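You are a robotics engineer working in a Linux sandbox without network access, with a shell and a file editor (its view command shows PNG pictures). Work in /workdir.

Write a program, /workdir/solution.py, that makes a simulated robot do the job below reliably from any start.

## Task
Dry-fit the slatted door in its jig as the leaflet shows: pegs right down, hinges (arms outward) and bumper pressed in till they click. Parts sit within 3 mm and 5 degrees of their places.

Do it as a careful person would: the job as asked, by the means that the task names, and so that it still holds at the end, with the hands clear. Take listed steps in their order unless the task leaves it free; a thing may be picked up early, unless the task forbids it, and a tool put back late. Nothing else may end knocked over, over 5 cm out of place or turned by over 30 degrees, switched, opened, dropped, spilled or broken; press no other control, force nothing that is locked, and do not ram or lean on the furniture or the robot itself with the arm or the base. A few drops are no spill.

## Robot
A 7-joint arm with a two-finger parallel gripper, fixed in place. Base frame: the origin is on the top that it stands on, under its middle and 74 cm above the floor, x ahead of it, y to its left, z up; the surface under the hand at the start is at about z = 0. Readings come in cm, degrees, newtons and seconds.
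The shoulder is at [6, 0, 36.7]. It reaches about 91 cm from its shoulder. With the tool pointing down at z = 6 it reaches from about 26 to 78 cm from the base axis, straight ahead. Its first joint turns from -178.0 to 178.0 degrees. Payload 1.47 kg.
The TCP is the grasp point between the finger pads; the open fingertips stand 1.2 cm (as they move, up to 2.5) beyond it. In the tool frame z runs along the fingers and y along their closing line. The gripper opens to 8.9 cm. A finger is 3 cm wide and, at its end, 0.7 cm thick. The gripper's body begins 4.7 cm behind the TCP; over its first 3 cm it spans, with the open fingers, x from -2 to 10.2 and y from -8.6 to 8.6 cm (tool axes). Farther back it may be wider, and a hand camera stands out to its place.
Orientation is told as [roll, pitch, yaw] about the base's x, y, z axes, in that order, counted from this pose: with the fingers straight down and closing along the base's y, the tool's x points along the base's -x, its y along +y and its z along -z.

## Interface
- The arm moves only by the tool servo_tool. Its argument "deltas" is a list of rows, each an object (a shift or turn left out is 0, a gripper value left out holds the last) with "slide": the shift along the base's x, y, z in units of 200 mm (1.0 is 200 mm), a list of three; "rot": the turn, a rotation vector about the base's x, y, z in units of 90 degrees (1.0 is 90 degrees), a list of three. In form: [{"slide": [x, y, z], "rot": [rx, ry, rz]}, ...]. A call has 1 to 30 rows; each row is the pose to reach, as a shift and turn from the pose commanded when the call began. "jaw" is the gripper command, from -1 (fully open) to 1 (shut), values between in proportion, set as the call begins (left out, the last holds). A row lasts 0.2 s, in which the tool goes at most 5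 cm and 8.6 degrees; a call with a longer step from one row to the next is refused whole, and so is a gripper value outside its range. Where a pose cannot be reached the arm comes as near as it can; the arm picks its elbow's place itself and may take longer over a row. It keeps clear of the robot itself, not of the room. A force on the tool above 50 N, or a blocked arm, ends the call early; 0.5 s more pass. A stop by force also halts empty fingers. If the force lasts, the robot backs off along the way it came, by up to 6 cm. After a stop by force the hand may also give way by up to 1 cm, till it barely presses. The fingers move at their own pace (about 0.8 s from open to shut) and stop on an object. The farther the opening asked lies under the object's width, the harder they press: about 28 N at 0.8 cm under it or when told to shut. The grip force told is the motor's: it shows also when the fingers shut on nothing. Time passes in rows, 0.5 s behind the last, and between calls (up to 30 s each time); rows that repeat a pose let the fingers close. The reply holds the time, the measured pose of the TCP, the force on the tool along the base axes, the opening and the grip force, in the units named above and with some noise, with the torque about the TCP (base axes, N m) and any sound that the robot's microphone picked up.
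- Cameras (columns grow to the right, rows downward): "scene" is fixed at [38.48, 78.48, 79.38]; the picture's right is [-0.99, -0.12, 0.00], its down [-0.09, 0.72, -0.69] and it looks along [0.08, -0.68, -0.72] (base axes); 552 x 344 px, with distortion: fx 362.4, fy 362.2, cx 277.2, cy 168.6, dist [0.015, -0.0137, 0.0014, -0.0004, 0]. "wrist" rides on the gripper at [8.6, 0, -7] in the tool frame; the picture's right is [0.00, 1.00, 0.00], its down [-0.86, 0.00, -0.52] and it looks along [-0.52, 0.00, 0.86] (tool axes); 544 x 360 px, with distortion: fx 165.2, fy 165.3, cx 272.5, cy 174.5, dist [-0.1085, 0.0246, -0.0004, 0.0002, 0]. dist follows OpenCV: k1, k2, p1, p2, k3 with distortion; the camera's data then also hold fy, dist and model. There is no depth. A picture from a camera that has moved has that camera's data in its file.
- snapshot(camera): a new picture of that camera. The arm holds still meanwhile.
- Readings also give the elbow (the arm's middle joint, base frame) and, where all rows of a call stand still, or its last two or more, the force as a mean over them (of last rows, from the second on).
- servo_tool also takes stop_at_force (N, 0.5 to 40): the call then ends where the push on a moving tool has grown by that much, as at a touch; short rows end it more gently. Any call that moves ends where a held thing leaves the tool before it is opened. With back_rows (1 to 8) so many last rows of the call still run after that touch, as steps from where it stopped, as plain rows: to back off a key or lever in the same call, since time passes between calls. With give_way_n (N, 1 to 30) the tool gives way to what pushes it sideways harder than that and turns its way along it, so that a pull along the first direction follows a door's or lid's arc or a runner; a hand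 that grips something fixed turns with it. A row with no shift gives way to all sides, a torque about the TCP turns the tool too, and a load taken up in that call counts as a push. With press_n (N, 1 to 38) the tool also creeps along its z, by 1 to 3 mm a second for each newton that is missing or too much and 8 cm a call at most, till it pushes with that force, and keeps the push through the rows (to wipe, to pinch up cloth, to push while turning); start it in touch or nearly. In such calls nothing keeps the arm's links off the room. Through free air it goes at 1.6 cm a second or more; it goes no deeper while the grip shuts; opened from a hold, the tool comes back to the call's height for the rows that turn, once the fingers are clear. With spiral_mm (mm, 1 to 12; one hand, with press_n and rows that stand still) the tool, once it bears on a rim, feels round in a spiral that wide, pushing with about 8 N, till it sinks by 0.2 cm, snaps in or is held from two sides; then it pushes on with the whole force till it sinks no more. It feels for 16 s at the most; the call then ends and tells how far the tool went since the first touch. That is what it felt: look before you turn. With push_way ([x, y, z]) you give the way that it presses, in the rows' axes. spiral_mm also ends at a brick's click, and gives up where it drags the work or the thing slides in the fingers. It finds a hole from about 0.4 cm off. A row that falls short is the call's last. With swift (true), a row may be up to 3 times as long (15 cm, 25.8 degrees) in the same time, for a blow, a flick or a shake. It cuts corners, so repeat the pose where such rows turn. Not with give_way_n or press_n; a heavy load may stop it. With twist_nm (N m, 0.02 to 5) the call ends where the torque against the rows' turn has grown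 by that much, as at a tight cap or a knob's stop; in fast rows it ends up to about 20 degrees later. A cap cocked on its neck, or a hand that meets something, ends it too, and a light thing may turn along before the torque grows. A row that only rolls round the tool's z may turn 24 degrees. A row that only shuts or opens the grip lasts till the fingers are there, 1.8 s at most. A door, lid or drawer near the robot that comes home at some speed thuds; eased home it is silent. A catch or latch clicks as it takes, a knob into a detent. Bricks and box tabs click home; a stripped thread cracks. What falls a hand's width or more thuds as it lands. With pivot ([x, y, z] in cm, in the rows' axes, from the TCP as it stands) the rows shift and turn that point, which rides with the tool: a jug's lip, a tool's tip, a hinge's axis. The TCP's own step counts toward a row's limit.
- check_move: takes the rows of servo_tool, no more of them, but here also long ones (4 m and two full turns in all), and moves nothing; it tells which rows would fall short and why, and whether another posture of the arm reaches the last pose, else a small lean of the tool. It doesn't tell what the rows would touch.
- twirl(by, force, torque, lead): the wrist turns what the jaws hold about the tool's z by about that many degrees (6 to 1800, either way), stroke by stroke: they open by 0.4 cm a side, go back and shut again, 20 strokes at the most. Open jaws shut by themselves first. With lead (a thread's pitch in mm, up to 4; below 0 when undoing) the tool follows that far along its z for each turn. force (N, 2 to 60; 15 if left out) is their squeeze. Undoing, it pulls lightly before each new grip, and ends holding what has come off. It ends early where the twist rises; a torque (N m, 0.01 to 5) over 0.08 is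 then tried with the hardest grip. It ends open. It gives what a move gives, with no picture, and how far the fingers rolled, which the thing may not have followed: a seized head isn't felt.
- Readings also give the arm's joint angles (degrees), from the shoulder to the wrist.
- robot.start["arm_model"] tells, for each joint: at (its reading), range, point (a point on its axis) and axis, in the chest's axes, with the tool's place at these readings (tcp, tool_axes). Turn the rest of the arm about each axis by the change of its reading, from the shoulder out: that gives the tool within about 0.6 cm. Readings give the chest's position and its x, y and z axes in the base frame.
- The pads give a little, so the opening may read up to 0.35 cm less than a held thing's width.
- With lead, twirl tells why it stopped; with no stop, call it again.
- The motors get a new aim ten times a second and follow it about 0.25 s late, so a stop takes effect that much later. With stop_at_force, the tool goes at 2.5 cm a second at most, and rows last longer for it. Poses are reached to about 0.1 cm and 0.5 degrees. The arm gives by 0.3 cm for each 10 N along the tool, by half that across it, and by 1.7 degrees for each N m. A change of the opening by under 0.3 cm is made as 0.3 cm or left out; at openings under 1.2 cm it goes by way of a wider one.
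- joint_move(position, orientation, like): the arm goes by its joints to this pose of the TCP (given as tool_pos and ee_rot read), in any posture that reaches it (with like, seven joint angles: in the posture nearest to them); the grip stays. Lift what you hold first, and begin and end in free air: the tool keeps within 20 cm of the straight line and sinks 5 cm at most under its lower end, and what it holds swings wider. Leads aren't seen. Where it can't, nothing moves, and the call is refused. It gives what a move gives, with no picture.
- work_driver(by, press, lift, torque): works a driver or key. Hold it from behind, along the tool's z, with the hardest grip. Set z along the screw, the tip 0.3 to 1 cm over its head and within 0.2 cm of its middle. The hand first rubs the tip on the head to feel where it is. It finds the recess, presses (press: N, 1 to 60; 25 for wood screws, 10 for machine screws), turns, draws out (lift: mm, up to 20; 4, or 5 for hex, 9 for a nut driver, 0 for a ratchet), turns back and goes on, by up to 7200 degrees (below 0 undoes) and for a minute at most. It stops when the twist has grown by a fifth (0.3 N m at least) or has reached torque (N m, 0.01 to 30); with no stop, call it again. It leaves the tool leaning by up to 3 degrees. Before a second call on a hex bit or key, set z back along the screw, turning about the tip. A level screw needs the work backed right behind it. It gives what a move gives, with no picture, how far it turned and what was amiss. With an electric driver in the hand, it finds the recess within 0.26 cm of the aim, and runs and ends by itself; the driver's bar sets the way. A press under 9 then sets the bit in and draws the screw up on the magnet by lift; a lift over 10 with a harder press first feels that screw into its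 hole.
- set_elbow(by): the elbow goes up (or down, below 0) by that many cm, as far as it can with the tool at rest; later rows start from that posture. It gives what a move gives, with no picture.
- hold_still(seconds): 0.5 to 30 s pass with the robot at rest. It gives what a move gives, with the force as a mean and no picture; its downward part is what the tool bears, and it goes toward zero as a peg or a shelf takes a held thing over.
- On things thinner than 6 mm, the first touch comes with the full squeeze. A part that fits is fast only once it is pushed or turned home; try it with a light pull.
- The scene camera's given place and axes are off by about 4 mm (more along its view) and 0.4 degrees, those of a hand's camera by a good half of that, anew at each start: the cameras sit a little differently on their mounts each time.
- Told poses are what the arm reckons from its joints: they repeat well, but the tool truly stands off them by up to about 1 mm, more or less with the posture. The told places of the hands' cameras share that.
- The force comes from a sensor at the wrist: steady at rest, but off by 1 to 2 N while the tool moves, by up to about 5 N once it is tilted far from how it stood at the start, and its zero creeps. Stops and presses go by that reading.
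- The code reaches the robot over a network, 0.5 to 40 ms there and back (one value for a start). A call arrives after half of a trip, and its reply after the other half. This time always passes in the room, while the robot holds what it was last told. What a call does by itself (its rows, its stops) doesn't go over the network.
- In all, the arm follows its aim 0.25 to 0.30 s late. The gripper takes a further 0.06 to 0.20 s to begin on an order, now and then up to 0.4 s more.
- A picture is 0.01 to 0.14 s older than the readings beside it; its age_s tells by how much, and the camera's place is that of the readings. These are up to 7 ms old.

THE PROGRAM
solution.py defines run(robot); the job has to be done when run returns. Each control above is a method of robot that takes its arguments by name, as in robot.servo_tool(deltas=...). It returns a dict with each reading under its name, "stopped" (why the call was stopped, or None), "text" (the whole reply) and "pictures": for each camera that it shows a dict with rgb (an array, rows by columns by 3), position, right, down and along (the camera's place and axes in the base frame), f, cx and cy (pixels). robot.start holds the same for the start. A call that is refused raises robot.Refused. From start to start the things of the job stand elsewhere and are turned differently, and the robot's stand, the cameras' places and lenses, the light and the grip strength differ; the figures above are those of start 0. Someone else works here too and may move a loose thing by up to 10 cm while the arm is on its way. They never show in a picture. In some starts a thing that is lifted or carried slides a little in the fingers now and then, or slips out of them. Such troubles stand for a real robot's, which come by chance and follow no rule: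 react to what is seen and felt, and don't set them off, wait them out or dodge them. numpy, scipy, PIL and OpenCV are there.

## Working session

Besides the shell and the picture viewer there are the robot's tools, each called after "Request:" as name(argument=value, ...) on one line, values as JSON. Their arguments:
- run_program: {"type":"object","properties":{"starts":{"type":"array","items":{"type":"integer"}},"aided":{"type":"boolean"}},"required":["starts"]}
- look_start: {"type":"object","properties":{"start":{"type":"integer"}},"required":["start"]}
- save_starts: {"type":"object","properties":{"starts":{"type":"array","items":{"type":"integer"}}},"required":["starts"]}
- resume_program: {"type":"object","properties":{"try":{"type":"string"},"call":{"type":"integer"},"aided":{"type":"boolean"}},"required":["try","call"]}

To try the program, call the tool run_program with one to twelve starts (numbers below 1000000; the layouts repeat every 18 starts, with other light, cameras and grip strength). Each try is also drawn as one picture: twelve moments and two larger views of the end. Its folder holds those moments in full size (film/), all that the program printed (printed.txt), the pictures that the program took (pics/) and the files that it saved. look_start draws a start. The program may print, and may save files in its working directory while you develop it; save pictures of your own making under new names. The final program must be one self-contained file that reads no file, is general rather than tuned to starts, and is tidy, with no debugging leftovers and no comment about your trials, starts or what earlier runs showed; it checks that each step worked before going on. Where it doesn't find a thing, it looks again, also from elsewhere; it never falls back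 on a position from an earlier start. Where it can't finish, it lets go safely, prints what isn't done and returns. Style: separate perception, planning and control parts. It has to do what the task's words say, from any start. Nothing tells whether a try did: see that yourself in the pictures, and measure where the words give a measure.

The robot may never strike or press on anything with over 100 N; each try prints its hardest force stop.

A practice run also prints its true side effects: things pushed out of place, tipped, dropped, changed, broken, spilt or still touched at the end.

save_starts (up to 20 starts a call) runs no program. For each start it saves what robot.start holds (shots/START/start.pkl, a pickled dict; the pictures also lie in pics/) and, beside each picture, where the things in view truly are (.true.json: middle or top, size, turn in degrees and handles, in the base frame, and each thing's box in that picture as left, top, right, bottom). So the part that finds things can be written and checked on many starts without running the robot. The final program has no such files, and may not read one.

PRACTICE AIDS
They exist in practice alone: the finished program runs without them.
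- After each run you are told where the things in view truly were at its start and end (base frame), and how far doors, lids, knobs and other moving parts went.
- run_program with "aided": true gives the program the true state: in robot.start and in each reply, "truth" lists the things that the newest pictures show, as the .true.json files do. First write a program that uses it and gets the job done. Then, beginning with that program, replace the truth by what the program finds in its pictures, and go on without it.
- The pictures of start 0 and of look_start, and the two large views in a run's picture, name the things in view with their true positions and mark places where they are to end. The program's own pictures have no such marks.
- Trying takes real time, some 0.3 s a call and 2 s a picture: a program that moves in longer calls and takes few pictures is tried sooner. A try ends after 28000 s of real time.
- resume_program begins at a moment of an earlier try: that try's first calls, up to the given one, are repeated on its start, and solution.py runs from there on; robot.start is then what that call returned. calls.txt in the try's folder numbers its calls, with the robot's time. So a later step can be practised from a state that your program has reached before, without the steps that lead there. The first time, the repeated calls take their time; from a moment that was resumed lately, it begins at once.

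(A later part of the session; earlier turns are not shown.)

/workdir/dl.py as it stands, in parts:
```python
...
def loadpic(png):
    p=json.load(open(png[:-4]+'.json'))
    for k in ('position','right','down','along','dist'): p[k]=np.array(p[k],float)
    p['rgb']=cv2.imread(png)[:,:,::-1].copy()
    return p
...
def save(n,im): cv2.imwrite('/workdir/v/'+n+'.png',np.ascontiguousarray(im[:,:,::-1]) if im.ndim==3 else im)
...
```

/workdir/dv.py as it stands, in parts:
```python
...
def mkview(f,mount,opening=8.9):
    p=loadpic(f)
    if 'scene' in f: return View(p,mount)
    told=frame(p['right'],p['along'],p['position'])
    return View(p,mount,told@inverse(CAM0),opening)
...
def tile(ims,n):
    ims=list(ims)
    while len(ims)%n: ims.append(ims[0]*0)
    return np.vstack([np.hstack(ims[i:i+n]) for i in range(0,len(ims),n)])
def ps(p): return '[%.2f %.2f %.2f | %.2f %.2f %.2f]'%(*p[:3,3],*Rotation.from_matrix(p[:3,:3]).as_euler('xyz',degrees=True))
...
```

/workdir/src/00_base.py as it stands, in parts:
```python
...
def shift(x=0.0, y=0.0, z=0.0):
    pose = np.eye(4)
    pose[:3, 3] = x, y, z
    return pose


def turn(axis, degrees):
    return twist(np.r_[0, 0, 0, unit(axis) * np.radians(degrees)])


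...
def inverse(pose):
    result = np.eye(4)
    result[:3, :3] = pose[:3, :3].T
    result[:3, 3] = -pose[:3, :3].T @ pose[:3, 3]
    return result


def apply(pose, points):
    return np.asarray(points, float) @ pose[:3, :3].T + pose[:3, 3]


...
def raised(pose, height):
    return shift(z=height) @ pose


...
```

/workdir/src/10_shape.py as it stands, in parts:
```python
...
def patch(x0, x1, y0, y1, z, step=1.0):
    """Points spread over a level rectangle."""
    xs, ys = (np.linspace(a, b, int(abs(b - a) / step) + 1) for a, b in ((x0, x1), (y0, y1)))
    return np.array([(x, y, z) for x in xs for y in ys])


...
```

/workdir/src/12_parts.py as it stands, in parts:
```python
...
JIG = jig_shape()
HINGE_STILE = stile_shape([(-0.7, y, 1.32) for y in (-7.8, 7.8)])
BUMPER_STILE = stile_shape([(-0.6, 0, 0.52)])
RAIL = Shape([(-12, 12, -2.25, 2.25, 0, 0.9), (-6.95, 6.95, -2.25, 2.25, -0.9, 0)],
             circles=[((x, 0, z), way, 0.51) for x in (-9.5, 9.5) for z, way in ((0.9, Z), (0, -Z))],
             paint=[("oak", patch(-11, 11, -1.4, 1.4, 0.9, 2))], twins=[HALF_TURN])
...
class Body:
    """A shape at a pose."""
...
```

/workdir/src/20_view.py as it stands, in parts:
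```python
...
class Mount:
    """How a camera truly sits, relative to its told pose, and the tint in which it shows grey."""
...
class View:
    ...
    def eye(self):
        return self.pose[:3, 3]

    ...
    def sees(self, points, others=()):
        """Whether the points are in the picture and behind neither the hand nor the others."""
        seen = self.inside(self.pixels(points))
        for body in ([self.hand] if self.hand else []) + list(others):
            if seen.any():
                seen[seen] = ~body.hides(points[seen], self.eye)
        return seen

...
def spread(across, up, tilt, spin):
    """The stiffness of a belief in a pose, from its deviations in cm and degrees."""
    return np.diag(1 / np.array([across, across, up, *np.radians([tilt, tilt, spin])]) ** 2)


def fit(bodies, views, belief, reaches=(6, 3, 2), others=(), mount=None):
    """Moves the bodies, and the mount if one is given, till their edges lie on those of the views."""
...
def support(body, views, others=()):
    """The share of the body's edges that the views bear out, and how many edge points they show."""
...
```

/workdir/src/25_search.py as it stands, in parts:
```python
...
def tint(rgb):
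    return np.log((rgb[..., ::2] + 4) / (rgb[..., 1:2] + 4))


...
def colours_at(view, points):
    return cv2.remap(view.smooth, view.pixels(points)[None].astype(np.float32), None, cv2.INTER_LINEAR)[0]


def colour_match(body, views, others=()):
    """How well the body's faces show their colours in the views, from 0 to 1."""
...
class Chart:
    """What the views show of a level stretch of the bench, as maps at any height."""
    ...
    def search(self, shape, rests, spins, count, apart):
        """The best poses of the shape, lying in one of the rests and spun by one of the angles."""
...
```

```bash
cd /workdir && cat src/40_kin.py src/45_room.py src/60_arm.py dv.py x_survey.py; cat tab.py; nproc; free -g
```

```text
# ======================================================================================
# Planning: what the arm can reach, and with how much room
# ======================================================================================

FINGERS_DOWN = turn(Y, 180)


def tool_pose(place, facing, pitch=0.0):
    """The tool at a place, its camera looking toward a heading, its fingers swung that way by pitch."""
    return shift(*place) @ turn(Z, facing) @ turn(Y, -pitch) @ FINGERS_DOWN


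class Kinematics:
    """The arm's joints, from the model that the robot gives at the start."""

    def __init__(self, start):
        model = start["arm_model"]
        chest = frame(start["chest axes"][0], start["chest axes"][2], start["chest position"])
        self.zero, self.limits = np.array(model["at"]), np.array(model["range"])
        self.points = apply(chest, model["point"])
        self.axes = unit(np.array(model["axis"]) @ chest[:3, :3].T)
        self.tool = chest @ frame(model["tool_axes"][0], model["tool_axes"][2], model["tcp"])
        self.shoulder = self.points[1]

    def chain(self, joints):
        """The tool's pose, and each joint's place and axis."""
        rotation, offset = np.eye(3), np.zeros(3)
        points, axes = np.zeros((7, 3)), np.zeros((7, 3))
        for k, angle in enumerate(np.radians(joints - self.zero)):
            points[k], axes[k] = rotation @ self.points[k] + offset, rotation @ self.axes[k]
            rotation = rotation @ cv2.Rodrigues(self.axes[k] * angle)[0]
            offset = points[k] - rotation @ self.points[k]
        pose = shift(*offset)
        pose[:3, :3] = rotation
        return pose @ self.tool, points, axes

    def solve(self, pose, seed):
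        """The joints near the seed that reach the pose with the elbow's swing held, or None."""
        joints = np.array(seed, float)
        for _ in range(60):
            tool, points, axes = self.chain(joints)
            error = np.r_[pose[:3, 3] - tool[:3, 3], 20 * cv2.Rodrigues(pose[:3, :3] @ tool[:3, :3].T)[0].ravel()]
            if np.abs(error).max() < 0.02:
                return joints
            rates = np.r_[np.cross(axes, tool[:3, 3] - points).T, 20 * axes.T]
            rates[:, 2] = 0
            step = np.degrees(rates.T @ np.linalg.solve(rates @ rates.T + 0.3 * np.eye(6), error))
            joints += step / max(1, np.abs(step).max() / 20)
            joints[3] = max(joints[3], 24)
        return None

    def slack(self, joints):
        """By how many degrees the joints stay inside their ranges."""
        margins = np.minimum(joints - self.limits[:, 0], self.limits[:, 1] - joints)
        return min((margins - (0, 0, 0, 0, 10, 0, 10)).min() - 2, joints[3] - 32)

    def posture(self, pose):
        """The joints that reach the pose with the elbow up and the wrist twisted least, or None."""
        toward = pose[:3, 3] - 24.7 * pose[:3, 2] - self.shoulder
        if np.linalg.norm(toward) > 72.6:
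            return None
        bearing = heading(toward)
        spin = wrap(bearing - heading(pose[:3, 1]) - 90)
        for wrist in (0, 70, -70):
            joints = self.solve(pose, (bearing, 25, 0, 115, wrist, 40, spin - wrist))
            if joints is not None:
                joints[4:] = wrap(joints[4:])
                if self.slack(joints) > 0 and abs(joints[4]) < 135:
                    return joints
        return None

    def route(self, joints, start, goal, goal_joints):
        """Tool poses along the straight line from start to goal, turning as the joints best allow."""
        count = int(max(np.abs(goal_joints - joints).max() / 5, gap(start, goal)[0] / 2.5, 1))
        shares = np.arange(1, count + 1) / count
        rough = [self.chain(joints + share * (goal_joints - joints))[0] for share in np.r_[0, shares]]
        swept = sum(np.degrees(difference(b, a)[5]) for a, b in zip(rough, rough[1:]))
        whole = goal[:3, :3] @ start[:3, :3].T
        spin = np.degrees(np.arctan2(whole[1, 0] - whole[0, 1], whole[0, 0] + whole[1, 1]))
        spin += 360 * np.round((swept - spin) / 360)
        rest = difference(turn(Z, -spin) @ goal, start)[3:]
        poses = []
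        for share in shares:
            pose = turn(Z, share * spin) @ twist(np.r_[0, 0, 0, share * rest]) @ start
            pose[:3, 3] = start[:3, 3] + share * (goal[:3, 3] - start[:3, 3])
            poses.append(pose)
        return poses


def box_points(box, step):
    """Points spread over a box's faces."""
    axes = [np.linspace(a, b, int(np.ceil(abs(b - a) / step)) + 1) for a, b in np.reshape(box, (3, 2))]
    grid = np.array(list(itertools.product(*axes)))
    return grid[((grid == grid.min(0)) | (grid == grid.max(0))).any(1)]


HAND_BODY = np.concatenate([box_points((-2.2, 2.2, -6, 6, -8, -4.7), 1.5), box_points((-3.9, 3.9, -6.4, 6.4, -16, -7.7), 2),
                            box_points((6.8, 10.3, -1.8, 1.8, -10, -5), 1.2), box_points((-6.8, -4, -2, 2, -15, -9.5), 2),
                            box_points((-4.6, 4.6, -4.6, 4.6, -30, -16), 3.1)])


def finger_points(opening):
    """Points on the fingers and their links, in the tool's frame."""
    tip, half = finger_reach(opening), opening / 2
    one = np.concatenate([box_points((-1.5, 1.5, half, half + 0.7, tip - 3.6, tip), 0.6),
                          box_points((-1.1, 1.1, half + 0.7, half + 1.2, tip - 3.6, tip - 1.2), 0.8),
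                          box_points((-1.9, 1.9, half + 0.4, half + 2.0, tip - 5.8, tip - 3.9), 1.3),
                          box_points((-2, 2, half, 5.6 + 0.34 * opening, -7.7, min(-4.7, tip - 6)), 1.4)])
    return np.r_[one, one * (1, -1, 1)]


def leaflet_room(jig, points):
    """How far the points stay from the leaflet, which leans back behind the jig."""
    _, y, z = apply(inverse(jig.pose), points).T
    return np.maximum((21.8 - y) * 0.866 + z * 0.5, z - 27)


# ======================================================================================
# Control: the arm and the gripper
# ======================================================================================

FULLY_OPEN = 8.9


class Setback(Exception):
    """A step did not work out; the job looks afresh and tries again."""


class Arm:
    """Moves the tool. pose is where it is read to be, aim is where it was last told to be."""

    def __init__(self, robot):
        self.robot, self.kinematics = robot, Kinematics(robot.start)
        self.mounts = {"wrist": Mount(), "scene": Mount()}
        self.clicks = 0
        self._read(robot.start)
        self.aim = self.pose

    def _read(self, reply):
        self.reply, self.stopped = reply, reply["stopped"]
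        self.pose = shift(*reply["tool_pos"])
        self.pose[:3, :3] = Rotation.from_euler("xyz", reply["ee_rot"], degrees=True).as_matrix()
        self.pose = self.pose @ FINGERS_DOWN
        self.joints, self.opening = np.array(reply["joint angles"]), reply["grip_width"]
        self.force = np.array(reply.get("mean force", reply["contact_force"]))
        self.clicks += "click" in reply["text"].lower()

    def view(self, camera="wrist", picture=None):
        picture = picture or self.robot.snapshot(camera=camera)["pictures"][camera]
        if camera == "wrist":
            return View(picture, self.mounts[camera], self.pose, self.opening)
        return View(picture, self.mounts[camera])

    def _rows(self, poses):
        steps = [difference(pose, self.aim) for pose in poses]
        return [{"slide": (step[:3] / 20).tolist(), "rot": (step[3:] / (np.pi / 2)).tolist()} for step in steps]

    def _servo(self, poses, **options):
        """Runs up to 30 rows. Returns whether they all ran."""
        start = self.aim
        self._read(self.robot.servo_tool(deltas=self._rows(poses), **options))
        self.aim = poses[-1]
        if self.stopped or gap(self.pose, self.aim)[0] > 1.6:
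            way = unit(poses[-1][:3, 3] - start[:3, 3])
            self.aim = shift(*(way * (way @ (self.pose[:3, 3] - self.aim[:3, 3])))) @ self.aim
            off, askew = gap(self.pose, self.aim)
            if off > 0.3 or askew > 1.0:
                self.aim = self.pose
            return False
        return True

    def follow(self, waypoints, pace=3.5, **options):
        """Goes through the poses at up to pace cm a row. Returns whether it got to the last."""
        poses, last = [], self.aim
        for waypoint in waypoints:
            distance, angle = gap(waypoint, last)
            count, step = int(max(distance / pace, angle / 8)) + 1, difference(waypoint, last)
            poses += [moved(last, step * k / count) for k in range(1, count + 1)]
            last = waypoint
        return all(self._servo(poses[k:k + 30], **options) for k in range(0, len(poses), 30))

    def line(self, goal, pace=3.5, **options):
        return self.follow([goal], pace, **options)

    def feel(self, goal, force=4.0, pace=0.1):
        """Goes slowly toward the goal. Returns whether it touched something on the way."""
        return not self.line(goal, pace, stop_at_force=force)

    def settle(self, goal, within=0.025, degrees=0.13, tries=6):
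        """Works the joints' stiction out till the read pose is the goal."""
        for _ in range(tries):
            off, askew = gap(self.pose, goal)
            if off < within and askew < degrees:
                break
            step = difference(goal, self.pose)
            self._servo([moved(self.aim, np.r_[0.7 * step[:3], 0.45 * step[3:] * (askew >= degrees)])])

    def grip(self, opening):
        self._servo([self.aim], jaw=float(np.clip(1 - 2 * opening / FULLY_OPEN, -1, 1)))

    def wait(self, seconds=0.5):
        self._read(self.robot.hold_still(seconds=seconds))

    def repose(self, goal, joints):
        """Goes to the goal by the joints, ending in the given posture. Returns whether it did."""
        angles = Rotation.from_matrix((goal @ FINGERS_DOWN)[:3, :3]).as_euler("xyz", degrees=True)
        try:
            self._read(self.robot.joint_move(position=goal[:3, 3].tolist(), orientation=angles.tolist(),
                                             like=joints.tolist()))
        except self.robot.Refused:
            return False
        arrived = not self.stopped and gap(self.pose, goal)[0] < 0.5
        self.aim = goal if arrived else self.pose
        return arrived


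import glob,json,os,pickle,time,sys
import dl
from dl import save,loadpic
_src=''.join(open(f).read() for f in sorted(glob.glob('/workdir/src/*.py')))
exec(compile(_src,'src','exec'))
_s,_c=np.sin(np.radians(31.1)),np.cos(np.radians(31.1))
CAM0=frame((0,1,0),(-_s,0,_c),(8.6,0,-7))
def mkview(f,mount,opening=8.9):
    p=loadpic(f)
    if 'scene' in f: return View(p,mount)
    told=frame(p['right'],p['along'],p['position'])
    return View(p,mount,told@inverse(CAM0),opening)
def flat(x,y,z,yaw): return shift(x,y,z)@turn(Z,yaw)
def draw(view,bodies,others=(),s=3,box=None,flip=True,gam=0.8,cols=None):
    im=cv2.resize((255*(view.rgb/255.)**gam).astype(np.uint8),None,fx=s,fy=s,interpolation=cv2.INTER_CUBIC)
    for k,b in enumerate(bodies):
        _,px,_n=view.outline(b,list(bodies)+list(others))
        for u in ((px+.5)*s-.5).round().astype(int): im[u[1]:u[1]+2,u[0]:u[0]+2]=(cols[k] if cols else (0,255,0))
    if box is not None:
        c=view.pixels(np.array(box[0]))*s; h=int(box[1]*s)
        im=cv2.getRectSubPix(im,(2*h,2*h),tuple(np.clip(c,0,np.array(im.shape[1::-1])).round()))
    return im[::-1,::-1] if flip else im
def tile(ims,n):
    ims=list(ims)
    while len(ims)%n: ims.append(ims[0]*0)
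    return np.vstack([np.hstack(ims[i:i+n]) for i in range(0,len(ims),n)])
def ps(p): return '[%.2f %.2f %.2f | %.2f %.2f %.2f]'%(*p[:3,3],*Rotation.from_matrix(p[:3,:3]).as_euler('xyz',degrees=True))
def offs(items,sym=(1,),nmin=25):
    G={}
    for b,Vs,B in items:
      for v in Vs:
        pr=measure_edges(v,b,B,3)
        if pr is None: continue
        e,J,_=edge_errors(v,b,pr); J=J[:,:3]@b.pose[:3,:3]
        d,idx=cKDTree(b.shape.points).query(pr[0])
        for dd,i,ee,j,w in zip(d,idx,e,J,pr[3]):
            a=b.shape.along[i]; p=b.shape.points[i]
            if w<0.3 or dd>1e-6 or np.abs(a).max()<0.9999 or abs(b.shape.out[i]).max()>0.99: continue
            ax=np.abs(a).argmax(); o=[k for k in range(3) if k!=ax]
            sg=np.array([np.sign(p[k]) if k in sym else 1 for k in o])
            G.setdefault(('xyz'[ax],)+tuple(np.round(p[o]*sg,2)),[]).append(np.r_[j[o]*sg,ee])
    for k in sorted(G):
        A=np.array(G[k])
        if len(A)<nmin: continue
        w=np.ones(len(A))
        for _ in range(8):
            x=np.linalg.solve((A[:,:2].T*w)@A[:,:2]+np.eye(2)*50,(A[:,:2].T*w)@A[:,2]); r=A[:,2]-A[:,:2]@x; w=1/(1+(r/.7)**2)
        print('  %s(%.2f,%.2f)->(%.2f,%.2f) n%d'%(k[0],*k[1:],*(np.array(k[1:])+x),len(A)),end='')
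    print()
def run(robot):
    arm=Arm(robot); K=arm.kinematics
    v=arm.view('scene',robot.start['pictures']['scene'])
    jig=Body(JIG,Chart([v],np.eye(4),(-20,85,-75,75),0.8,24).search(JIG,[np.eye(4)],np.arange(0,360,4),1,8)[0][1]); fit([jig],[v],spread(2,.01,.02,4),(4,3,2))
    yaw=heading(jig.pose[:3,0])
    arm.line(raised(arm.aim,max(0,36-arm.aim[2,3])))
    g=tool_pose(apply(jig.pose,(0,0,32)),yaw+90); q=K.posture(g)
    if q is None: g=tool_pose(apply(jig.pose,(0,0,32)),yaw-90); q=K.posture(g)
    ok=arm.repose(g,q); out=[] if ok else ['repose failed']
    for x,y,z,f in ((0,0,22,90),(0,0,16,180),(0,0,22,270),(0,0,16,0),(-22,0,20,270),(-36,0,18,90),(-36,0,18,180),(-40,0,15,270),(20,-8,17,90),(36,-8,17,90),(36,-8,17,270),(20,-8,17,270),(30,5,20,180)):
        u=turn(Z,f)[:3,0]; p=apply(jig.pose,np.array([x,y,z])+u*(8.6-.25*(z+5)))
        for _ in range(20):
            g=tool_pose(p,yaw+f); q=K.posture(g)
            if q is not None: break
            d=(p-K.shoulder)*(1,1,0); p=p+unit(d)*(1.5 if np.linalg.norm(d)<45 else -1.5)
        if q is None: out.append(f'skip {x} {f}'); continue
        if not arm.follow(K.route(arm.joints,arm.aim,g,q)): out.append(f'short {x} {f} {arm.stopped} {arm.joints} {q.round()}')
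        elif np.abs(arm.joints-q).max()>35: out.append(f'drift {x} {f} {arm.joints.round()} {q.round()}'); arm.repose(g,q)
        arm.view()
    arm.view('scene'); print(*out,sep='\n')
import json,pickle,sys,numpy as np
for i in map(int,sys.argv[1:]):
    t=json.load(open(f'/workdir/shots/{i}/pics/000_scene.true.json'))['things']
    t2=json.load(open(f'/workdir/shots/{i}/pics/000_wrist.true.json'))['things']
    for x in t2:
        if not any(y['name']==x['name'] and y['centre']==x['centre'] for y in t): t.append(x)
    d=pickle.load(open(f'/workdir/shots/{i}/start.pkl','rb'))
    j=[x for x in t if x['name']=='door jig'][0]
    a=np.radians(j['yaw']); R=np.array([[np.cos(a),-np.sin(a)],[np.sin(a),np.cos(a)]])
    print(i,'jig',j['centre'],j['yaw'],'tcp',d['tool_pos'],'base in jig',np.round(R.T@(-np.array(j['centre'][:2])),1))
    s=''
    for x in t:
        if x is j or 'peg' in x['name'] and x['foot_top_z']==[1.2,4.8]: continue
        p=R.T@(np.array(x['centre'][:2])-j['centre'][:2]); y=(x['yaw']-j['yaw']+180)%360-180
        if 'walnut' in x['name'] and abs(abs(y)-90)<5: continue
        s+=f" | {x['name'].split()[0][:4]+x['name'].split()[-1][:4]} {p[0]:.1f},{p[1]:.1f},{x['centre'][2]} y{y:.0f}"+(f" T{x['tilt']}" if x['tilt'] else '')+(f" r{np.hypot(*x['centre'][:2]):.0f}" if 'rail' in x['name'] else '')
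    print(s)
2
               total        used        free      shared  buff/cache   available
Mem:               3           0           3           0           0           3
Swap:              0           0           0
```

View /workdir/start0/pics/000_scene.png

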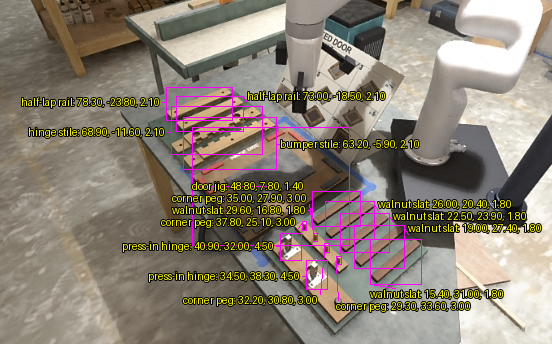

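```bash
cd /workdir && cat dl.py && python tab.py 0 1 2 3 4 5 6 7 8 9 10 11 12 13 14 15 16 17; ls runs runs/008_start2/pics
```

```text
import json,pickle,numpy as np,cv2,glob,os
def loadpic(png):
    p=json.load(open(png[:-4]+'.json'))
    for k in ('position','right','down','along','dist'): p[k]=np.array(p[k],float)
    p['rgb']=cv2.imread(png)[:,:,::-1].copy()
    return p
def Rm(p): return np.array([p['right'],p['down'],p['along']])
def K(p): return np.array([[p['f'],0,p['cx']],[0,p['fy'],p['cy']],[0,0,1]])
def proj(p,X):
    X=np.asarray(X,float); c=(X-p['position'])@Rm(p).T
    x=c[...,0]/c[...,2]; y=c[...,1]/c[...,2]; r=x*x+y*y; k1,k2,p1,p2,k3=p['dist']
    g=1+k1*r+k2*r*r+k3*r**3
    return np.stack([p['f']*(x*g+2*p1*x*y+p2*(r+2*x*x))+p['cx'],p['fy']*(y*g+p1*(r+2*y*y)+2*p2*x*y)+p['cy']],-1)
def ray(p,uv):
    n=cv2.undistortPointsIter(np.array(uv,float).reshape(-1,1,2),K(p),p['dist'],None,None,(3,100,1e-9)).reshape(-1,2)
    return np.c_[n,np.ones(len(n))]@Rm(p)
def onz(p,uv,z):
    d=ray(p,uv); return p['position']+d*((z-p['position'][2])/d[:,2])[:,None]
def tri(ps,uvs):
    A=np.zeros((3,3));b=np.zeros(3)
    for p,uv in zip(ps,uvs):
        d=ray(p,uv)[0];d/=np.linalg.norm(d);M=np.eye(3)-np.outer(d,d);A+=M;b+=M@p['position']
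    return np.linalg.solve(A,b)
def Rz(a):
    a=np.radians(a);return np.array([[np.cos(a),-np.sin(a),0],[np.sin(a),np.cos(a),0],[0,0,1]])
def ortho(p,c,yaw,xr,yr,z,s):
    xs=np.arange(xr[0],xr[1],1/s);ys=np.arange(yr[1],yr[0],-1/s)
    G=np.stack(list(np.meshgrid(xs,ys))+[np.zeros((len(ys),len(xs)))],-1)@Rz(yaw).T+[c[0],c[1],z]
    uv=proj(p,G).astype(np.float32)
    return cv2.remap(p['rgb'],uv[...,0],uv[...,1],cv2.INTER_CUBIC)
def save(n,im): cv2.imwrite('/workdir/v/'+n+'.png',np.ascontiguousarray(im[:,:,::-1]) if im.ndim==3 else im)
def grid(im,xr,yr,s,step=1):
    im=np.ascontiguousarray(im); o=im.copy()
    for x in np.arange(np.ceil(xr[0]/step)*step,xr[1],step):
        u=int(round((x-xr[0])*s)); cv2.line(o,(u,0),(u,im.shape[0]),(0,255,255),1); cv2.putText(im,f'{x:g}',(u+1,10),0,0.35,(255,255,0),1)
    for y in np.arange(np.ceil(yr[0]/step)*step,yr[1],step):
        v=int(round((yr[1]-y)*s)); cv2.line(o,(0,v),(im.shape[1],v),(0,255,255),1); cv2.putText(im,f'{y:g}',(1,v-1),0,0.35,(255,255,0),1)
    return cv2.addWeighted(im,0.75,o,0.25,0)
0 jig [48.8, 7.8, 1.4] 135.0 tcp [41.25, 9.98, 32.13] base in jig [29. 40.]
 | hingstil -27.9,-0.5,2.1 y0 | bumpstil -19.9,-0.5,2.1 y0 | halfrail -35.7,1.5,2.1 y90 r75 | halfrail -43.2,1.5,2.1 y90 r82 | preshing 22.7,-11.5,4.5 y0 | preshing 31.7,-11.5,4.5 y0
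1 jig [52.3, 4.2, 1.4] 135.0 tcp [32.55, -15.95, 30.53] base in jig [34. 40.]
 | hingstil -28.6,0.1,2.1 y0 | bumpstil -20.5,0.1,2.1 y0 | halfrail -36.3,2.2,2.1 y90 r80 | halfrail -45.8,1.1,2.1 y-96 r89 | preshing 23.5,-12.6,4.5 y3 | preshing 32.5,-12.1,4.5 y3
2 jig [52.3, 11.3, 1.4] 135.0 tcp [44.76, -11.85, 28.92] base in jig [29. 45.]
 | hingstil -27.9,-0.5,2.1 y0 | bumpstil -19.9,-0.6,2.1 y0 | halfrail -35.7,1.5,2.1 y90 r78 | halfrail -46.6,-0.2,2.0 y-69 T14 r88 | preshing 17.8,-19.0,1.9 y-116 T79 | preshing 31.7,-11.6,4.5 y0
3 jig [48.8, 14.8, 1.4] 135.0 tcp [25.14, 39.35, 29.93] base in jig [24. 45.]
 | hingstil -28.8,0.9,2.1 y-1 | bumpstil -20.7,0.8,2.1 y-1 | halfrail -36.5,3.1,2.1 y89 r74 | halfrail -48.1,4.2,1.8 y102 T15 r83 | preshing 19.4,-18.6,2.1 y-88 T103 | preshing 31.7,-11.5,4.5 y0
4 jig [52.3, 11.3, 1.4] 135.0 tcp [42.63, 1.59, 33.14] base in jig [29. 45.]
 | hingstil -27.9,-0.5,2.1 y0 | bumpstil -19.9,-0.6,2.1 y0 | halfrail -35.7,1.5,2.1 y90 r78 | halfrail -43.2,1.5,2.1 y90 r84 | walnslat 18.7,6.1,1.8 y78 | preshing 19.3,-18.3,2.1 y-117 T88 | preshing 31.7,-11.6,4.5 y0
5 jig [30.0, -24.0, 1.4] 90.0 tcp [44.75, 9.77, 34.45] base in jig [24. 30.]
 | hingstil -28.4,2.1,2.1 y-1 | bumpstil -20.4,2.0,2.1 y-1 | halfrail -36.2,4.3,2.1 y89 r65 | halfrail -44.1,3.3,2.1 y-100 r73 | preshing 19.1,-18.4,2.2 y-90 T74 | preshing 31.7,-11.5,4.5 y0 | pushbump 39.8,-16.0,2.0 y6 T90 | slatboar 30.0,0.0,1.3 y0
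6 jig [55.9, 7.8, 1.4] 135.0 tcp [44.34, 23.88, 33.65] base in jig [34. 45.]
 | hingstil -27.9,-0.4,2.1 y0 | bumpstil -19.9,-0.4,2.1 y0 | halfrail -35.6,1.6,2.1 y90 r82 | halfrail -43.1,1.6,2.1 y90 r89 | preshing 22.8,-11.5,4.5 y0 | preshing 31.7,-11.5,4.5 y0
7 jig [48.8, 7.8, 1.4] 135.0 tcp [26.82, 25.04, 32.33] base in jig [29. 40.]
 | hingstil -29.0,1.6,2.1 y-3 | bumpstil -21.1,1.1,2.1 y-3 | halfrail -36.8,4.0,2.1 y87 r75 | halfrail -44.2,4.3,2.1 y87 r81 | preshing 22.7,-11.5,4.5 y0 | preshing 31.7,-11.5,4.5 y0
8 jig [52.3, 4.2, 1.4] 135.0 tcp [34.57, -18.44, 25.68] base in jig [34. 40.]
 | hingstil -28.4,0.9,2.1 y1 | bumpstil -20.4,1.1,2.1 y1 | halfrail -35.6,-1.7,2.1 y93 r81 | halfrail -43.7,2.8,2.1 y91 r86 | preshing 22.7,-11.5,4.5 y0 | preshing 31.7,-11.6,4.5 y0
9 jig [55.9, 7.8, 1.4] 135.0 tcp [45.02, 28.7, 29.77] base in jig [34. 45.]
 | hingstil -27.9,-0.4,2.1 y0 | bumpstil -19.9,-0.4,2.1 y0 | halfrail -35.6,1.6,2.1 y90 r82 | halfrail -43.1,1.6,2.1 y90 r89 | preshing 20.4,-17.7,2.0 y-78 T77 | preshing 33.4,-17.7,1.6 y173 T87
10 jig [48.8, 7.8, 1.4] 135.0 tcp [45.48, 8.45, 35.41] base in jig [29. 40.]
 | hingstil -27.9,-0.5,2.1 y0 | bumpstil -19.9,-0.4,2.1 y0 | halfrail -35.7,1.5,2.1 y90 r75 | halfrail -44.9,-2.2,2.1 y82 r85 | preshing 20.8,-17.5,2.0 y-67 T77 | preshing 31.7,-11.5,4.5 y0
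11 jig [48.8, 7.8, 1.4] 135.0 tcp [43.82, 28.75, 32.68] base in jig [29. 40.]
 | hingstil -27.9,-0.5,2.1 y0 | bumpstil -19.9,-0.4,2.1 y0 | halfrail -36.7,-5.4,2.1 y88 r80 | halfrail -43.2,1.5,2.1 y90 r82 | preshing 22.7,-11.5,4.5 y0 | preshing 31.7,-11.5,4.5 y0 | pushbump 39.0,-11.5,2.6 y0
12 jig [35.0, -29.0, 1.4] 90.0 tcp [19.61, -39.75, 27.89] base in jig [29. 35.]
 | hingstil -28.8,0.8,2.1 y2 | bumpstil -20.8,1.1,2.1 y2 | halfrail -36.6,2.6,2.1 y92 r73 | halfrail -44.1,2.4,2.1 y92 r80 | preshing 20.3,-17.5,2.0 y-75 T77 | preshing 31.7,-11.5,4.5 y0
13 jig [40.0, 26.0, 1.4] 90.0 tcp [27.17, 34.01, 28.63] base in jig [-26.  40.]
 | hingstil -28.8,-0.2,2.1 y3 | bumpstil -20.8,0.2,2.1 y3 | halfrail -36.2,6.4,2.1 y93 r35 | halfrail -46.8,6.5,2.1 y111 r39 | preshing 22.7,-11.5,4.5 y0 | preshing 31.7,-11.5,4.5 y0
14 jig [55.9, 7.8, 1.4] 135.0 tcp [24.91, 38.96, 32.12] base in jig [34. 45.]
 | hingstil -28.6,0.4,2.1 y-2 | bumpstil -20.6,0.1,2.1 y-2 | halfrail -36.3,2.5,2.1 y88 r82 | halfrail -43.8,2.8,2.1 y88 r89 | preshing 22.8,-11.5,4.5 y0 | preshing 31.7,-11.5,4.5 y0 | slatboar 30.1,0.1,1.3 y0
15 jig [48.8, 7.8, 1.4] 135.0 tcp [46.14, -3.24, 27.45] base in jig [29. 40.]
 | hingstil -29.1,0.2,2.1 y2 | bumpstil -21.1,0.5,2.1 y2 | halfrail -37.0,1.9,2.1 y92 r76 | halfrail -44.5,1.6,2.1 y92 r83 | preshing 21.1,-17.8,1.6 y-3 T87 | preshing 32.0,-17.7,2.0 y-68 T78
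16 jig [45.0, -19.0, 1.4] 90.0 tcp [37.09, 12.54, 34.57] base in jig [19. 45.]
 | hingstil -28.4,1.0,2.1 y-1 | bumpstil -20.4,0.9,2.1 y-1 | halfrail -36.2,3.1,2.1 y89 r69 | halfrail -46.9,-5.3,2.1 y-112 T15 r83 | preshing 15.9,-10.0,2.4 y167 T96 | preshing 32.8,-17.6,2.1 y-102 T77
17 jig [52.3, 11.3, 1.4] 135.0 tcp [38.45, 36.17, 30.07] base in jig [29. 45.]
 | hingstil -27.9,-0.5,2.1 y0 | bumpstil -19.9,-0.6,2.1 y0 | halfrail -35.7,1.5,2.1 y90 r78 | halfrail -43.2,1.5,2.1 y90 r84 | preshing 22.7,-12.0,4.5 y0 | preshing 35.1,-18.1,2.0 y-60 T78 | pushbump 39.0,-11.9,2.6 y0 | slatboar 30.0,-0.4,1.3 y0
runs:
002_start0
003_start0
005_start1
005_start15
006_start1
007_start5
008_start13
008_start16
008_start2
008_start5

runs/008_start2/pics:
000_scene.json
000_scene.png
000_wrist.json
000_wrist.png
005_wrist.json
005_wrist.png
008_wrist.json
008_wrist.png
013_wrist.json
013_wrist.png
015_wrist.json
015_wrist.png
018_wrist.json
018_wrist.png
022_wrist.json
022_wrist.png
025_wrist.json
025_wrist.png
029_wrist.json
029_wrist.png
033_wrist.json
033_wrist.png
035_wrist.json
035_wrist.png
038_wrist.json
038_wrist.png
039_scene.json
039_scene.png
```

```bash
cd /workdir && cat > t8.py <<'E'
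from dv import *
fs=sorted(glob.glob('runs/008_start16/pics/*wrist.png'))
save('a',tile([loadpic(f)['rgb'][::-1,::-1] for f in fs[:12]],3)); print(fs)
E
python t8.py; python - <<'E'
import pickle
d=pickle.load(open('/workdir/shots/0/start.pkl','rb'))
print(d.keys()); print(d['text'][:600])
E
ls /workdir/runs/008_start16; cat /workdir/runs/008_start16/calls.txt | head -8 | cut -c1-250
```

```text
['runs/008_start16/pics/000_wrist.png', 'runs/008_start16/pics/005_wrist.png', 'runs/008_start16/pics/007_wrist.png', 'runs/008_start16/pics/012_wrist.png', 'runs/008_start16/pics/014_wrist.png', 'runs/008_start16/pics/017_wrist.png', 'runs/008_start16/pics/021_wrist.png', 'runs/008_start16/pics/024_wrist.png', 'runs/008_start16/pics/028_wrist.png', 'runs/008_start16/pics/031_wrist.png', 'runs/008_start16/pics/033_wrist.png', 'runs/008_start16/pics/038_wrist.png', 'runs/008_start16/pics/041_wrist.png']
dict_keys(['stopped', 'text', 'time', 'tool_pos', 'ee_rot', 'contact_force', 'torque', 'grip_width', 'finger_force', 'joint angles', 'elbow', 'chest position', 'chest axes', 'pictures', 'arm_model'])
time: 0.0
tool_pos: [41.25, 9.98, 32.13]
ee_rot: [-0.1, 0.1, 0.0]
contact_force: [0.0, 0.0, 0.0]
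torque: [0.0, 0.0, 0.0]
grip_width: 8.89
finger_force: 0.0
joint angles: [73.9, -32.3, -50.6, 136.2, -26.5, 68.0, -141.4]
elbow: [6.31, -13.49, 63.31]
chest position: [0.0, 0.01, 36.71]
chest axes: [[1.0, 0.0, 0.0], [0.0, 1.0, 0.0], [0.0, 0.0, 1.0]]
calls.txt
film
film.png
pics
printed.txt
solution.py
1 1.0 s servo_tool
2 3.9 s joint_move
3 5.3 s servo_tool
4 5.3 s snapshot
5 9.5 s servo_tool
6 9.5 s snapshot
7 16.1 s servo_tool
8 21.4 s servo_tool
```

View /workdir/v/a.png

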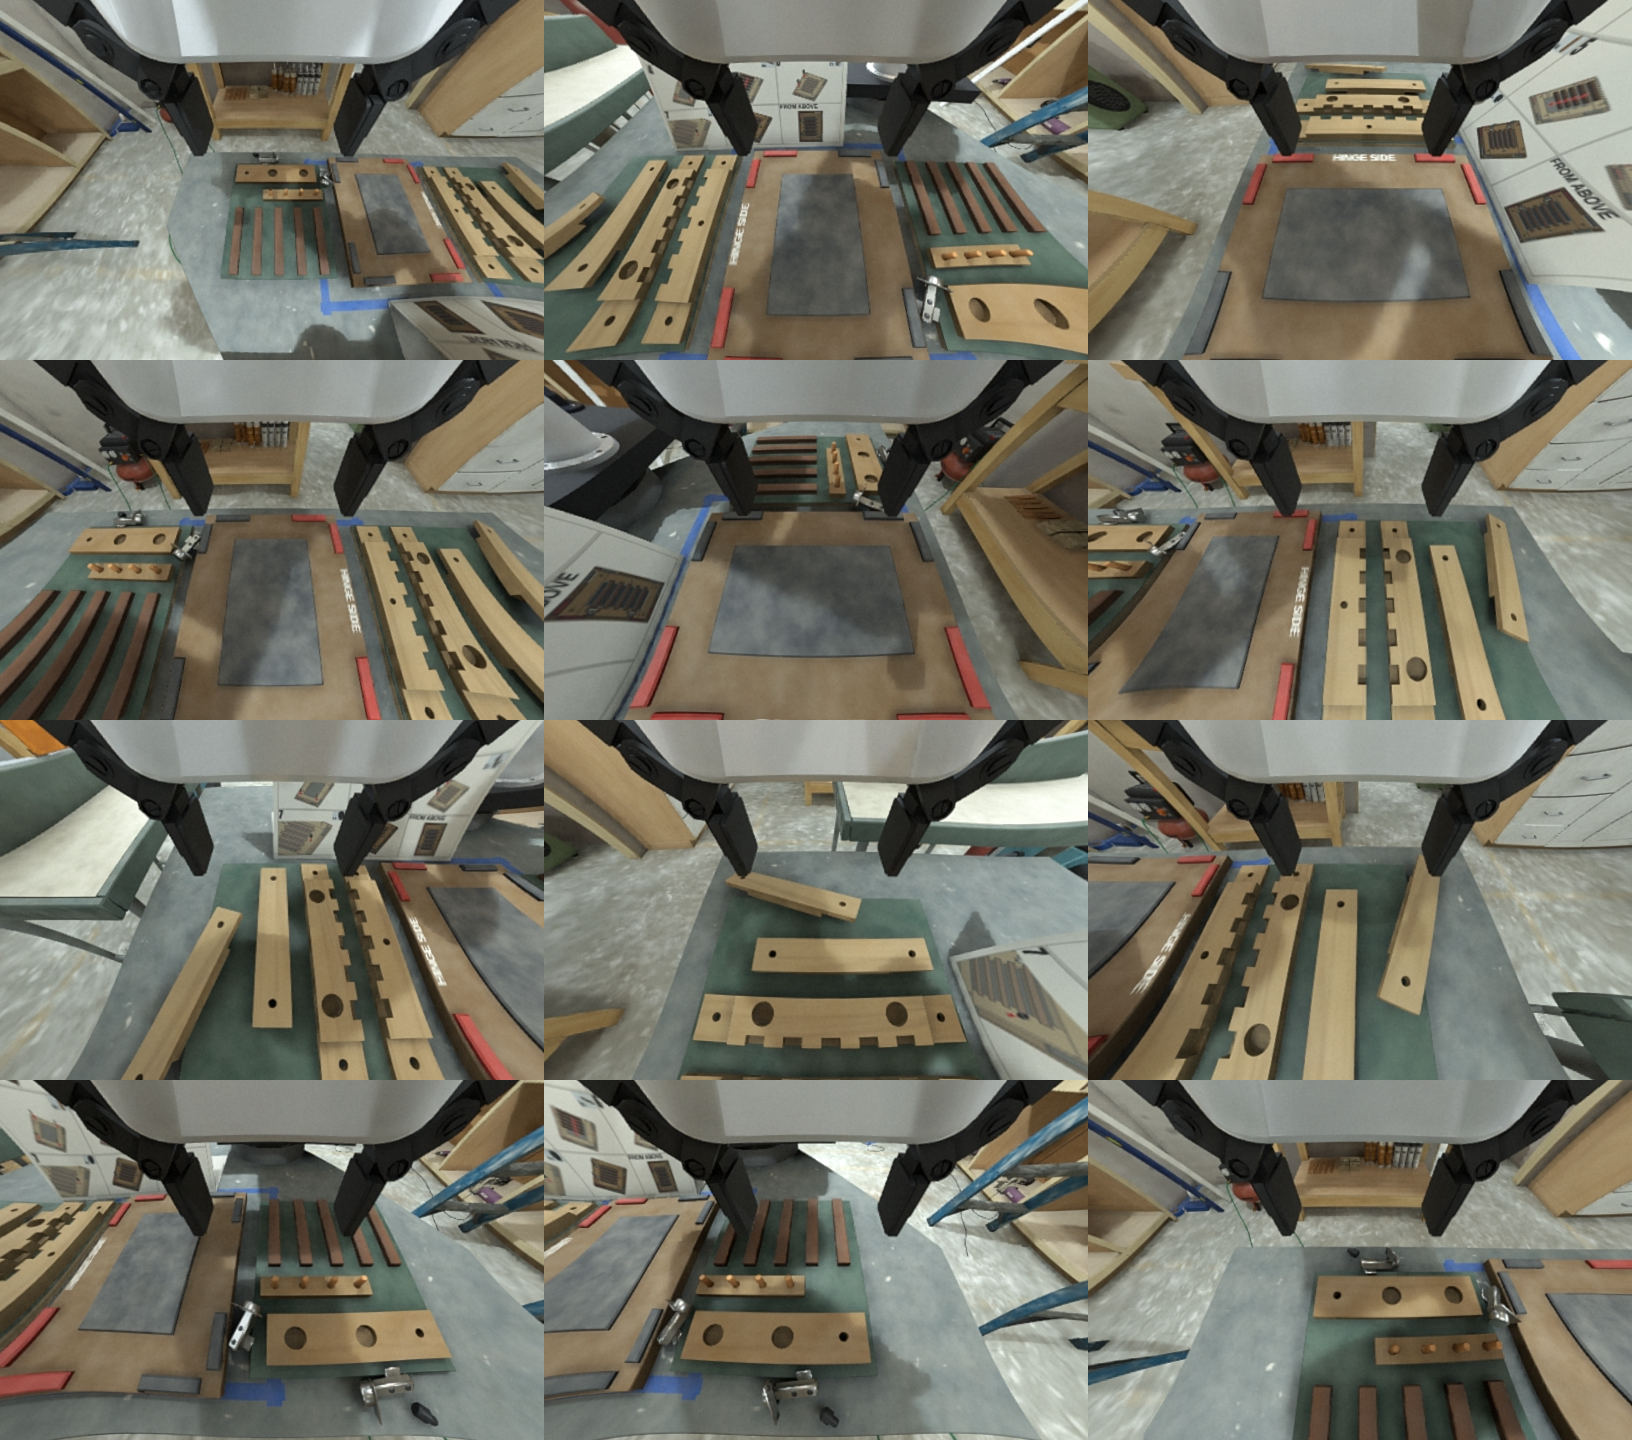

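```bash
cd /workdir && cat > t9.py <<'E'
from dv import *
def resting(shape,rot): return raised(rot,-apply(rot,shape.points)[:,2].min())
def lying(shape,roll,mass):
    return min((resting(shape,turn(Y,t)@turn(Z,roll)) for t in range(64,118,3)),key=lambda p:apply(p,mass)[2])
def setup(S):
    d=f'runs/008_start{S}/pics/'; M=Mount(); sc=mkview(d+'000_scene.png',Mount())
    V=[mkview(f,M) for f in sorted(glob.glob(d+'*wrist.png'))][1:]
    jig=Body(JIG,Chart([sc],np.eye(4),(-20,85,-75,75),0.8,24).search(JIG,[np.eye(4)],np.arange(0,360,4),1,8)[0][1]); fit([jig],[sc],spread(2,.01,.02,4),(4,3,2))
    p0=jig.pose
    jig.pose=Chart(V[:1],jig.pose,(-5,5,-5,5),0.3,24).search(JIG,[np.eye(4)],np.arange(-6,6.1,1),1,8)[0][1]
    fit([jig],V[:1],spread(1,.01,.02,2),(5,3))
    fit([jig],V[:4],spread(1,.1,.1,2),(4,3,2,2),mount=M)
    pad=apply(jig.pose,patch(-6,6,-10,10,2.6,1))
    t=np.concatenate([tint(colours_at(v,pad[v.sees(pad)])) for v in V[:4]]); M.grey=np.median(t,0)
    print(S,ps(p0),ps(jig.pose),ps(M.pose),M.grey.round(2),support(jig,V[:4]))
    return jig,V,sc,M
def find(shape,views,jig,lim,cell,rests,spins,count,apart,others=(),loose=spread(1,.7,8,6)):
    t=time.time()
    c=Chart(views,jig.pose,lim,cell,np.linalg.norm(shape.points,axis=1).max()+1).search(shape,rests,spins,count,apart)
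    t1=time.time()-t; out=[]
    for s,p in c:
        b=Body(shape,p); fit([b],views,loose,(5,3,2),others); out.append((s,support(b,views,others)[0],colour_match(b,views,others),b))
    print(' t %.1f %.1f'%(t1,time.time()-t))
    for s,a,c,b in out: print('   %.2f sup %.2f col %.2f'%(s,a,c),ps(inverse(jig.pose)@b.pose))
    return out
if __name__=='__main__':
  for S in (2,5,13,16):
    jig,V,sc,M=setup(S)
    near=lambda x,y,n: sorted(V,key=lambda v:np.linalg.norm(v.eye-apply(jig.pose,(x,y,0)))+1000*(not v.sees(apply(jig.pose,[(x,y,2.)]))[0]))[:n]
    W=near(-34,0,3)
    for nm,sh,n in (('hs',HINGE_STILE,2),('bs',BUMPER_STILE,2),('rail',RAIL,4)):
        print(nm,end=''); find(sh,W,jig,(-58,-12,-15,15),0.3,[shift(z=2.1)],np.arange(0,180 if sh is RAIL else 360,2),n,3,[jig])
E
python t9.py
```

```text
2 [52.34 11.46 -0.00 | -0.00 -0.00 134.82] [52.36 11.37 -0.01 | -0.01 -0.00 135.25] [-0.03 0.02 0.01 | -0.28 -0.04 -0.11] [ 0.07 -0.08] (np.float64(0.6856942966756571), 2790)
hs t 0.4 0.5
   0.72 sup 0.76 col 0.85 [-27.88 -0.32 2.10 | -0.02 -0.54 -0.02]
   0.57 sup 0.65 col 0.80 [-19.86 -0.32 2.09 | 0.03 0.67 179.89]
bs t 0.4 0.5
   0.69 sup 0.72 col 0.85 [-27.88 -0.31 2.11 | -0.02 -0.47 -0.01]
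   0.61 sup 0.70 col 0.80 [-19.86 -0.32 2.09 | 0.04 0.67 179.89]
rail t 0.2 0.3
   0.95 sup 0.86 col 0.91 [-35.68 1.68 2.11 | -1.23 0.04 89.86]
   0.61 sup 0.46 col 0.87 [-28.02 -3.31 2.46 | -10.78 -0.88 90.02]
   0.60 sup 0.49 col 0.87 [-28.05 3.22 2.37 | -9.00 1.41 89.96]
   0.56 sup 0.37 col 0.88 [-28.27 -0.02 1.76 | 5.16 -2.86 89.57]
5 [29.90 -25.01 -0.00 | -0.00 0.00 89.91] [30.01 -24.04 -0.07 | -0.00 0.05 90.16] [0.06 0.20 -0.39 | -0.19 0.11 -0.00] [-0.04 -0.01] (np.float64(0.6813187621785887), 2794)
hs t 0.4 0.5
   0.60 sup 0.84 col 0.80 [-28.40 2.30 2.06 | -0.09 -0.41 -0.82]
   0.47 sup 0.21 col 0.87 [-35.94 4.45 1.94 | -0.03 2.36 -0.83]
bs t 0.4 0.5
   0.57 sup 0.80 col 0.80 [-28.40 2.30 2.06 | -0.09 -0.49 -0.82]
   0.49 sup 0.33 col 0.85 [-36.36 5.03 1.90 | -0.28 1.98 179.32]
rail t 0.2 0.3
   0.94 sup 0.82 col 0.91 [-36.17 4.40 2.04 | 1.39 -0.12 89.19]
   0.84 sup 0.81 col 0.92 [-44.16 3.43 1.94 | 1.05 -0.04 79.91]
   0.61 sup 0.56 col 0.82 [-28.60 5.52 2.04 | -0.40 -0.43 89.15]
   0.53 sup 0.53 col 0.76 [-28.70 -1.59 2.06 | -0.33 0.07 89.21]
13 [40.13 25.74 -0.00 | 0.00 -0.00 89.80] [40.45 26.60 -0.04 | 0.03 -0.02 89.79] [-0.11 -0.06 -0.31 | -0.14 0.04 0.01] [ 0.05 -0.08] (np.float64(0.39512248545449363), 2839)
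hs t 0.4 0.5
   0.57 sup 0.52 col 0.89 [-28.87 0.65 2.07 | 0.29 -0.29 2.85]
   0.47 sup 0.36 col 0.83 [-28.87 0.57 2.09 | -0.72 -0.02 -177.10]
bs t 0.4 0.5
   0.57 sup 0.52 col 0.89 [-28.86 0.65 2.05 | 0.30 -0.47 2.84]
   0.50 sup 0.37 col 0.83 [-28.87 0.59 2.08 | -0.64 -0.04 -177.11]
rail t 0.2 0.3
   0.72 sup 0.60 col 0.89 [-36.33 7.20 1.97 | -1.17 -0.82 93.39]
   0.59 sup 0.41 col 0.92 [-29.00 -3.05 1.74 | -7.02 -0.39 94.30]
   0.54 sup 0.41 col 0.95 [-29.47 1.12 1.80 | -8.86 -0.35 92.82]
   0.51 sup 0.47 col 0.78 [-36.08 4.27 2.12 | -6.63 -0.06 93.50]
16 [45.64 -19.24 -0.00 | -0.00 -0.00 89.80] [45.01 -18.97 -0.01 | 0.01 0.01 89.65] [0.13 0.07 0.03 | -0.12 0.17 0.03] [-0.02 -0.04] (np.float64(0.7310149287483433), 2764)
hs t 0.4 0.5
   0.67 sup 0.76 col 0.84 [-28.49 0.85 2.13 | -0.17 0.25 -0.60]
   0.51 sup 0.43 col 0.81 [-28.49 0.91 2.12 | 0.39 -0.12 179.38]
bs t 0.4 0.5
   0.64 sup 0.72 col 0.84 [-28.49 0.87 2.12 | -0.22 0.18 -0.60]
   0.53 sup 0.45 col 0.81 [-28.49 0.90 2.12 | 0.39 -0.08 179.38]
rail t 0.2 0.3
   0.94 sup 0.85 col 0.93 [-36.24 2.97 2.08 | -0.26 0.45 89.34]
   0.62 sup 0.50 col 0.82 [-28.61 4.19 2.52 | -7.45 2.01 89.38]
   0.62 sup 0.47 col 0.80 [-28.61 -2.39 2.72 | -13.63 -0.24 89.49]
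   0.62 sup 0.83 col 0.97 [-46.90 -5.53 2.03 | -14.60 -5.73 68.20]
```

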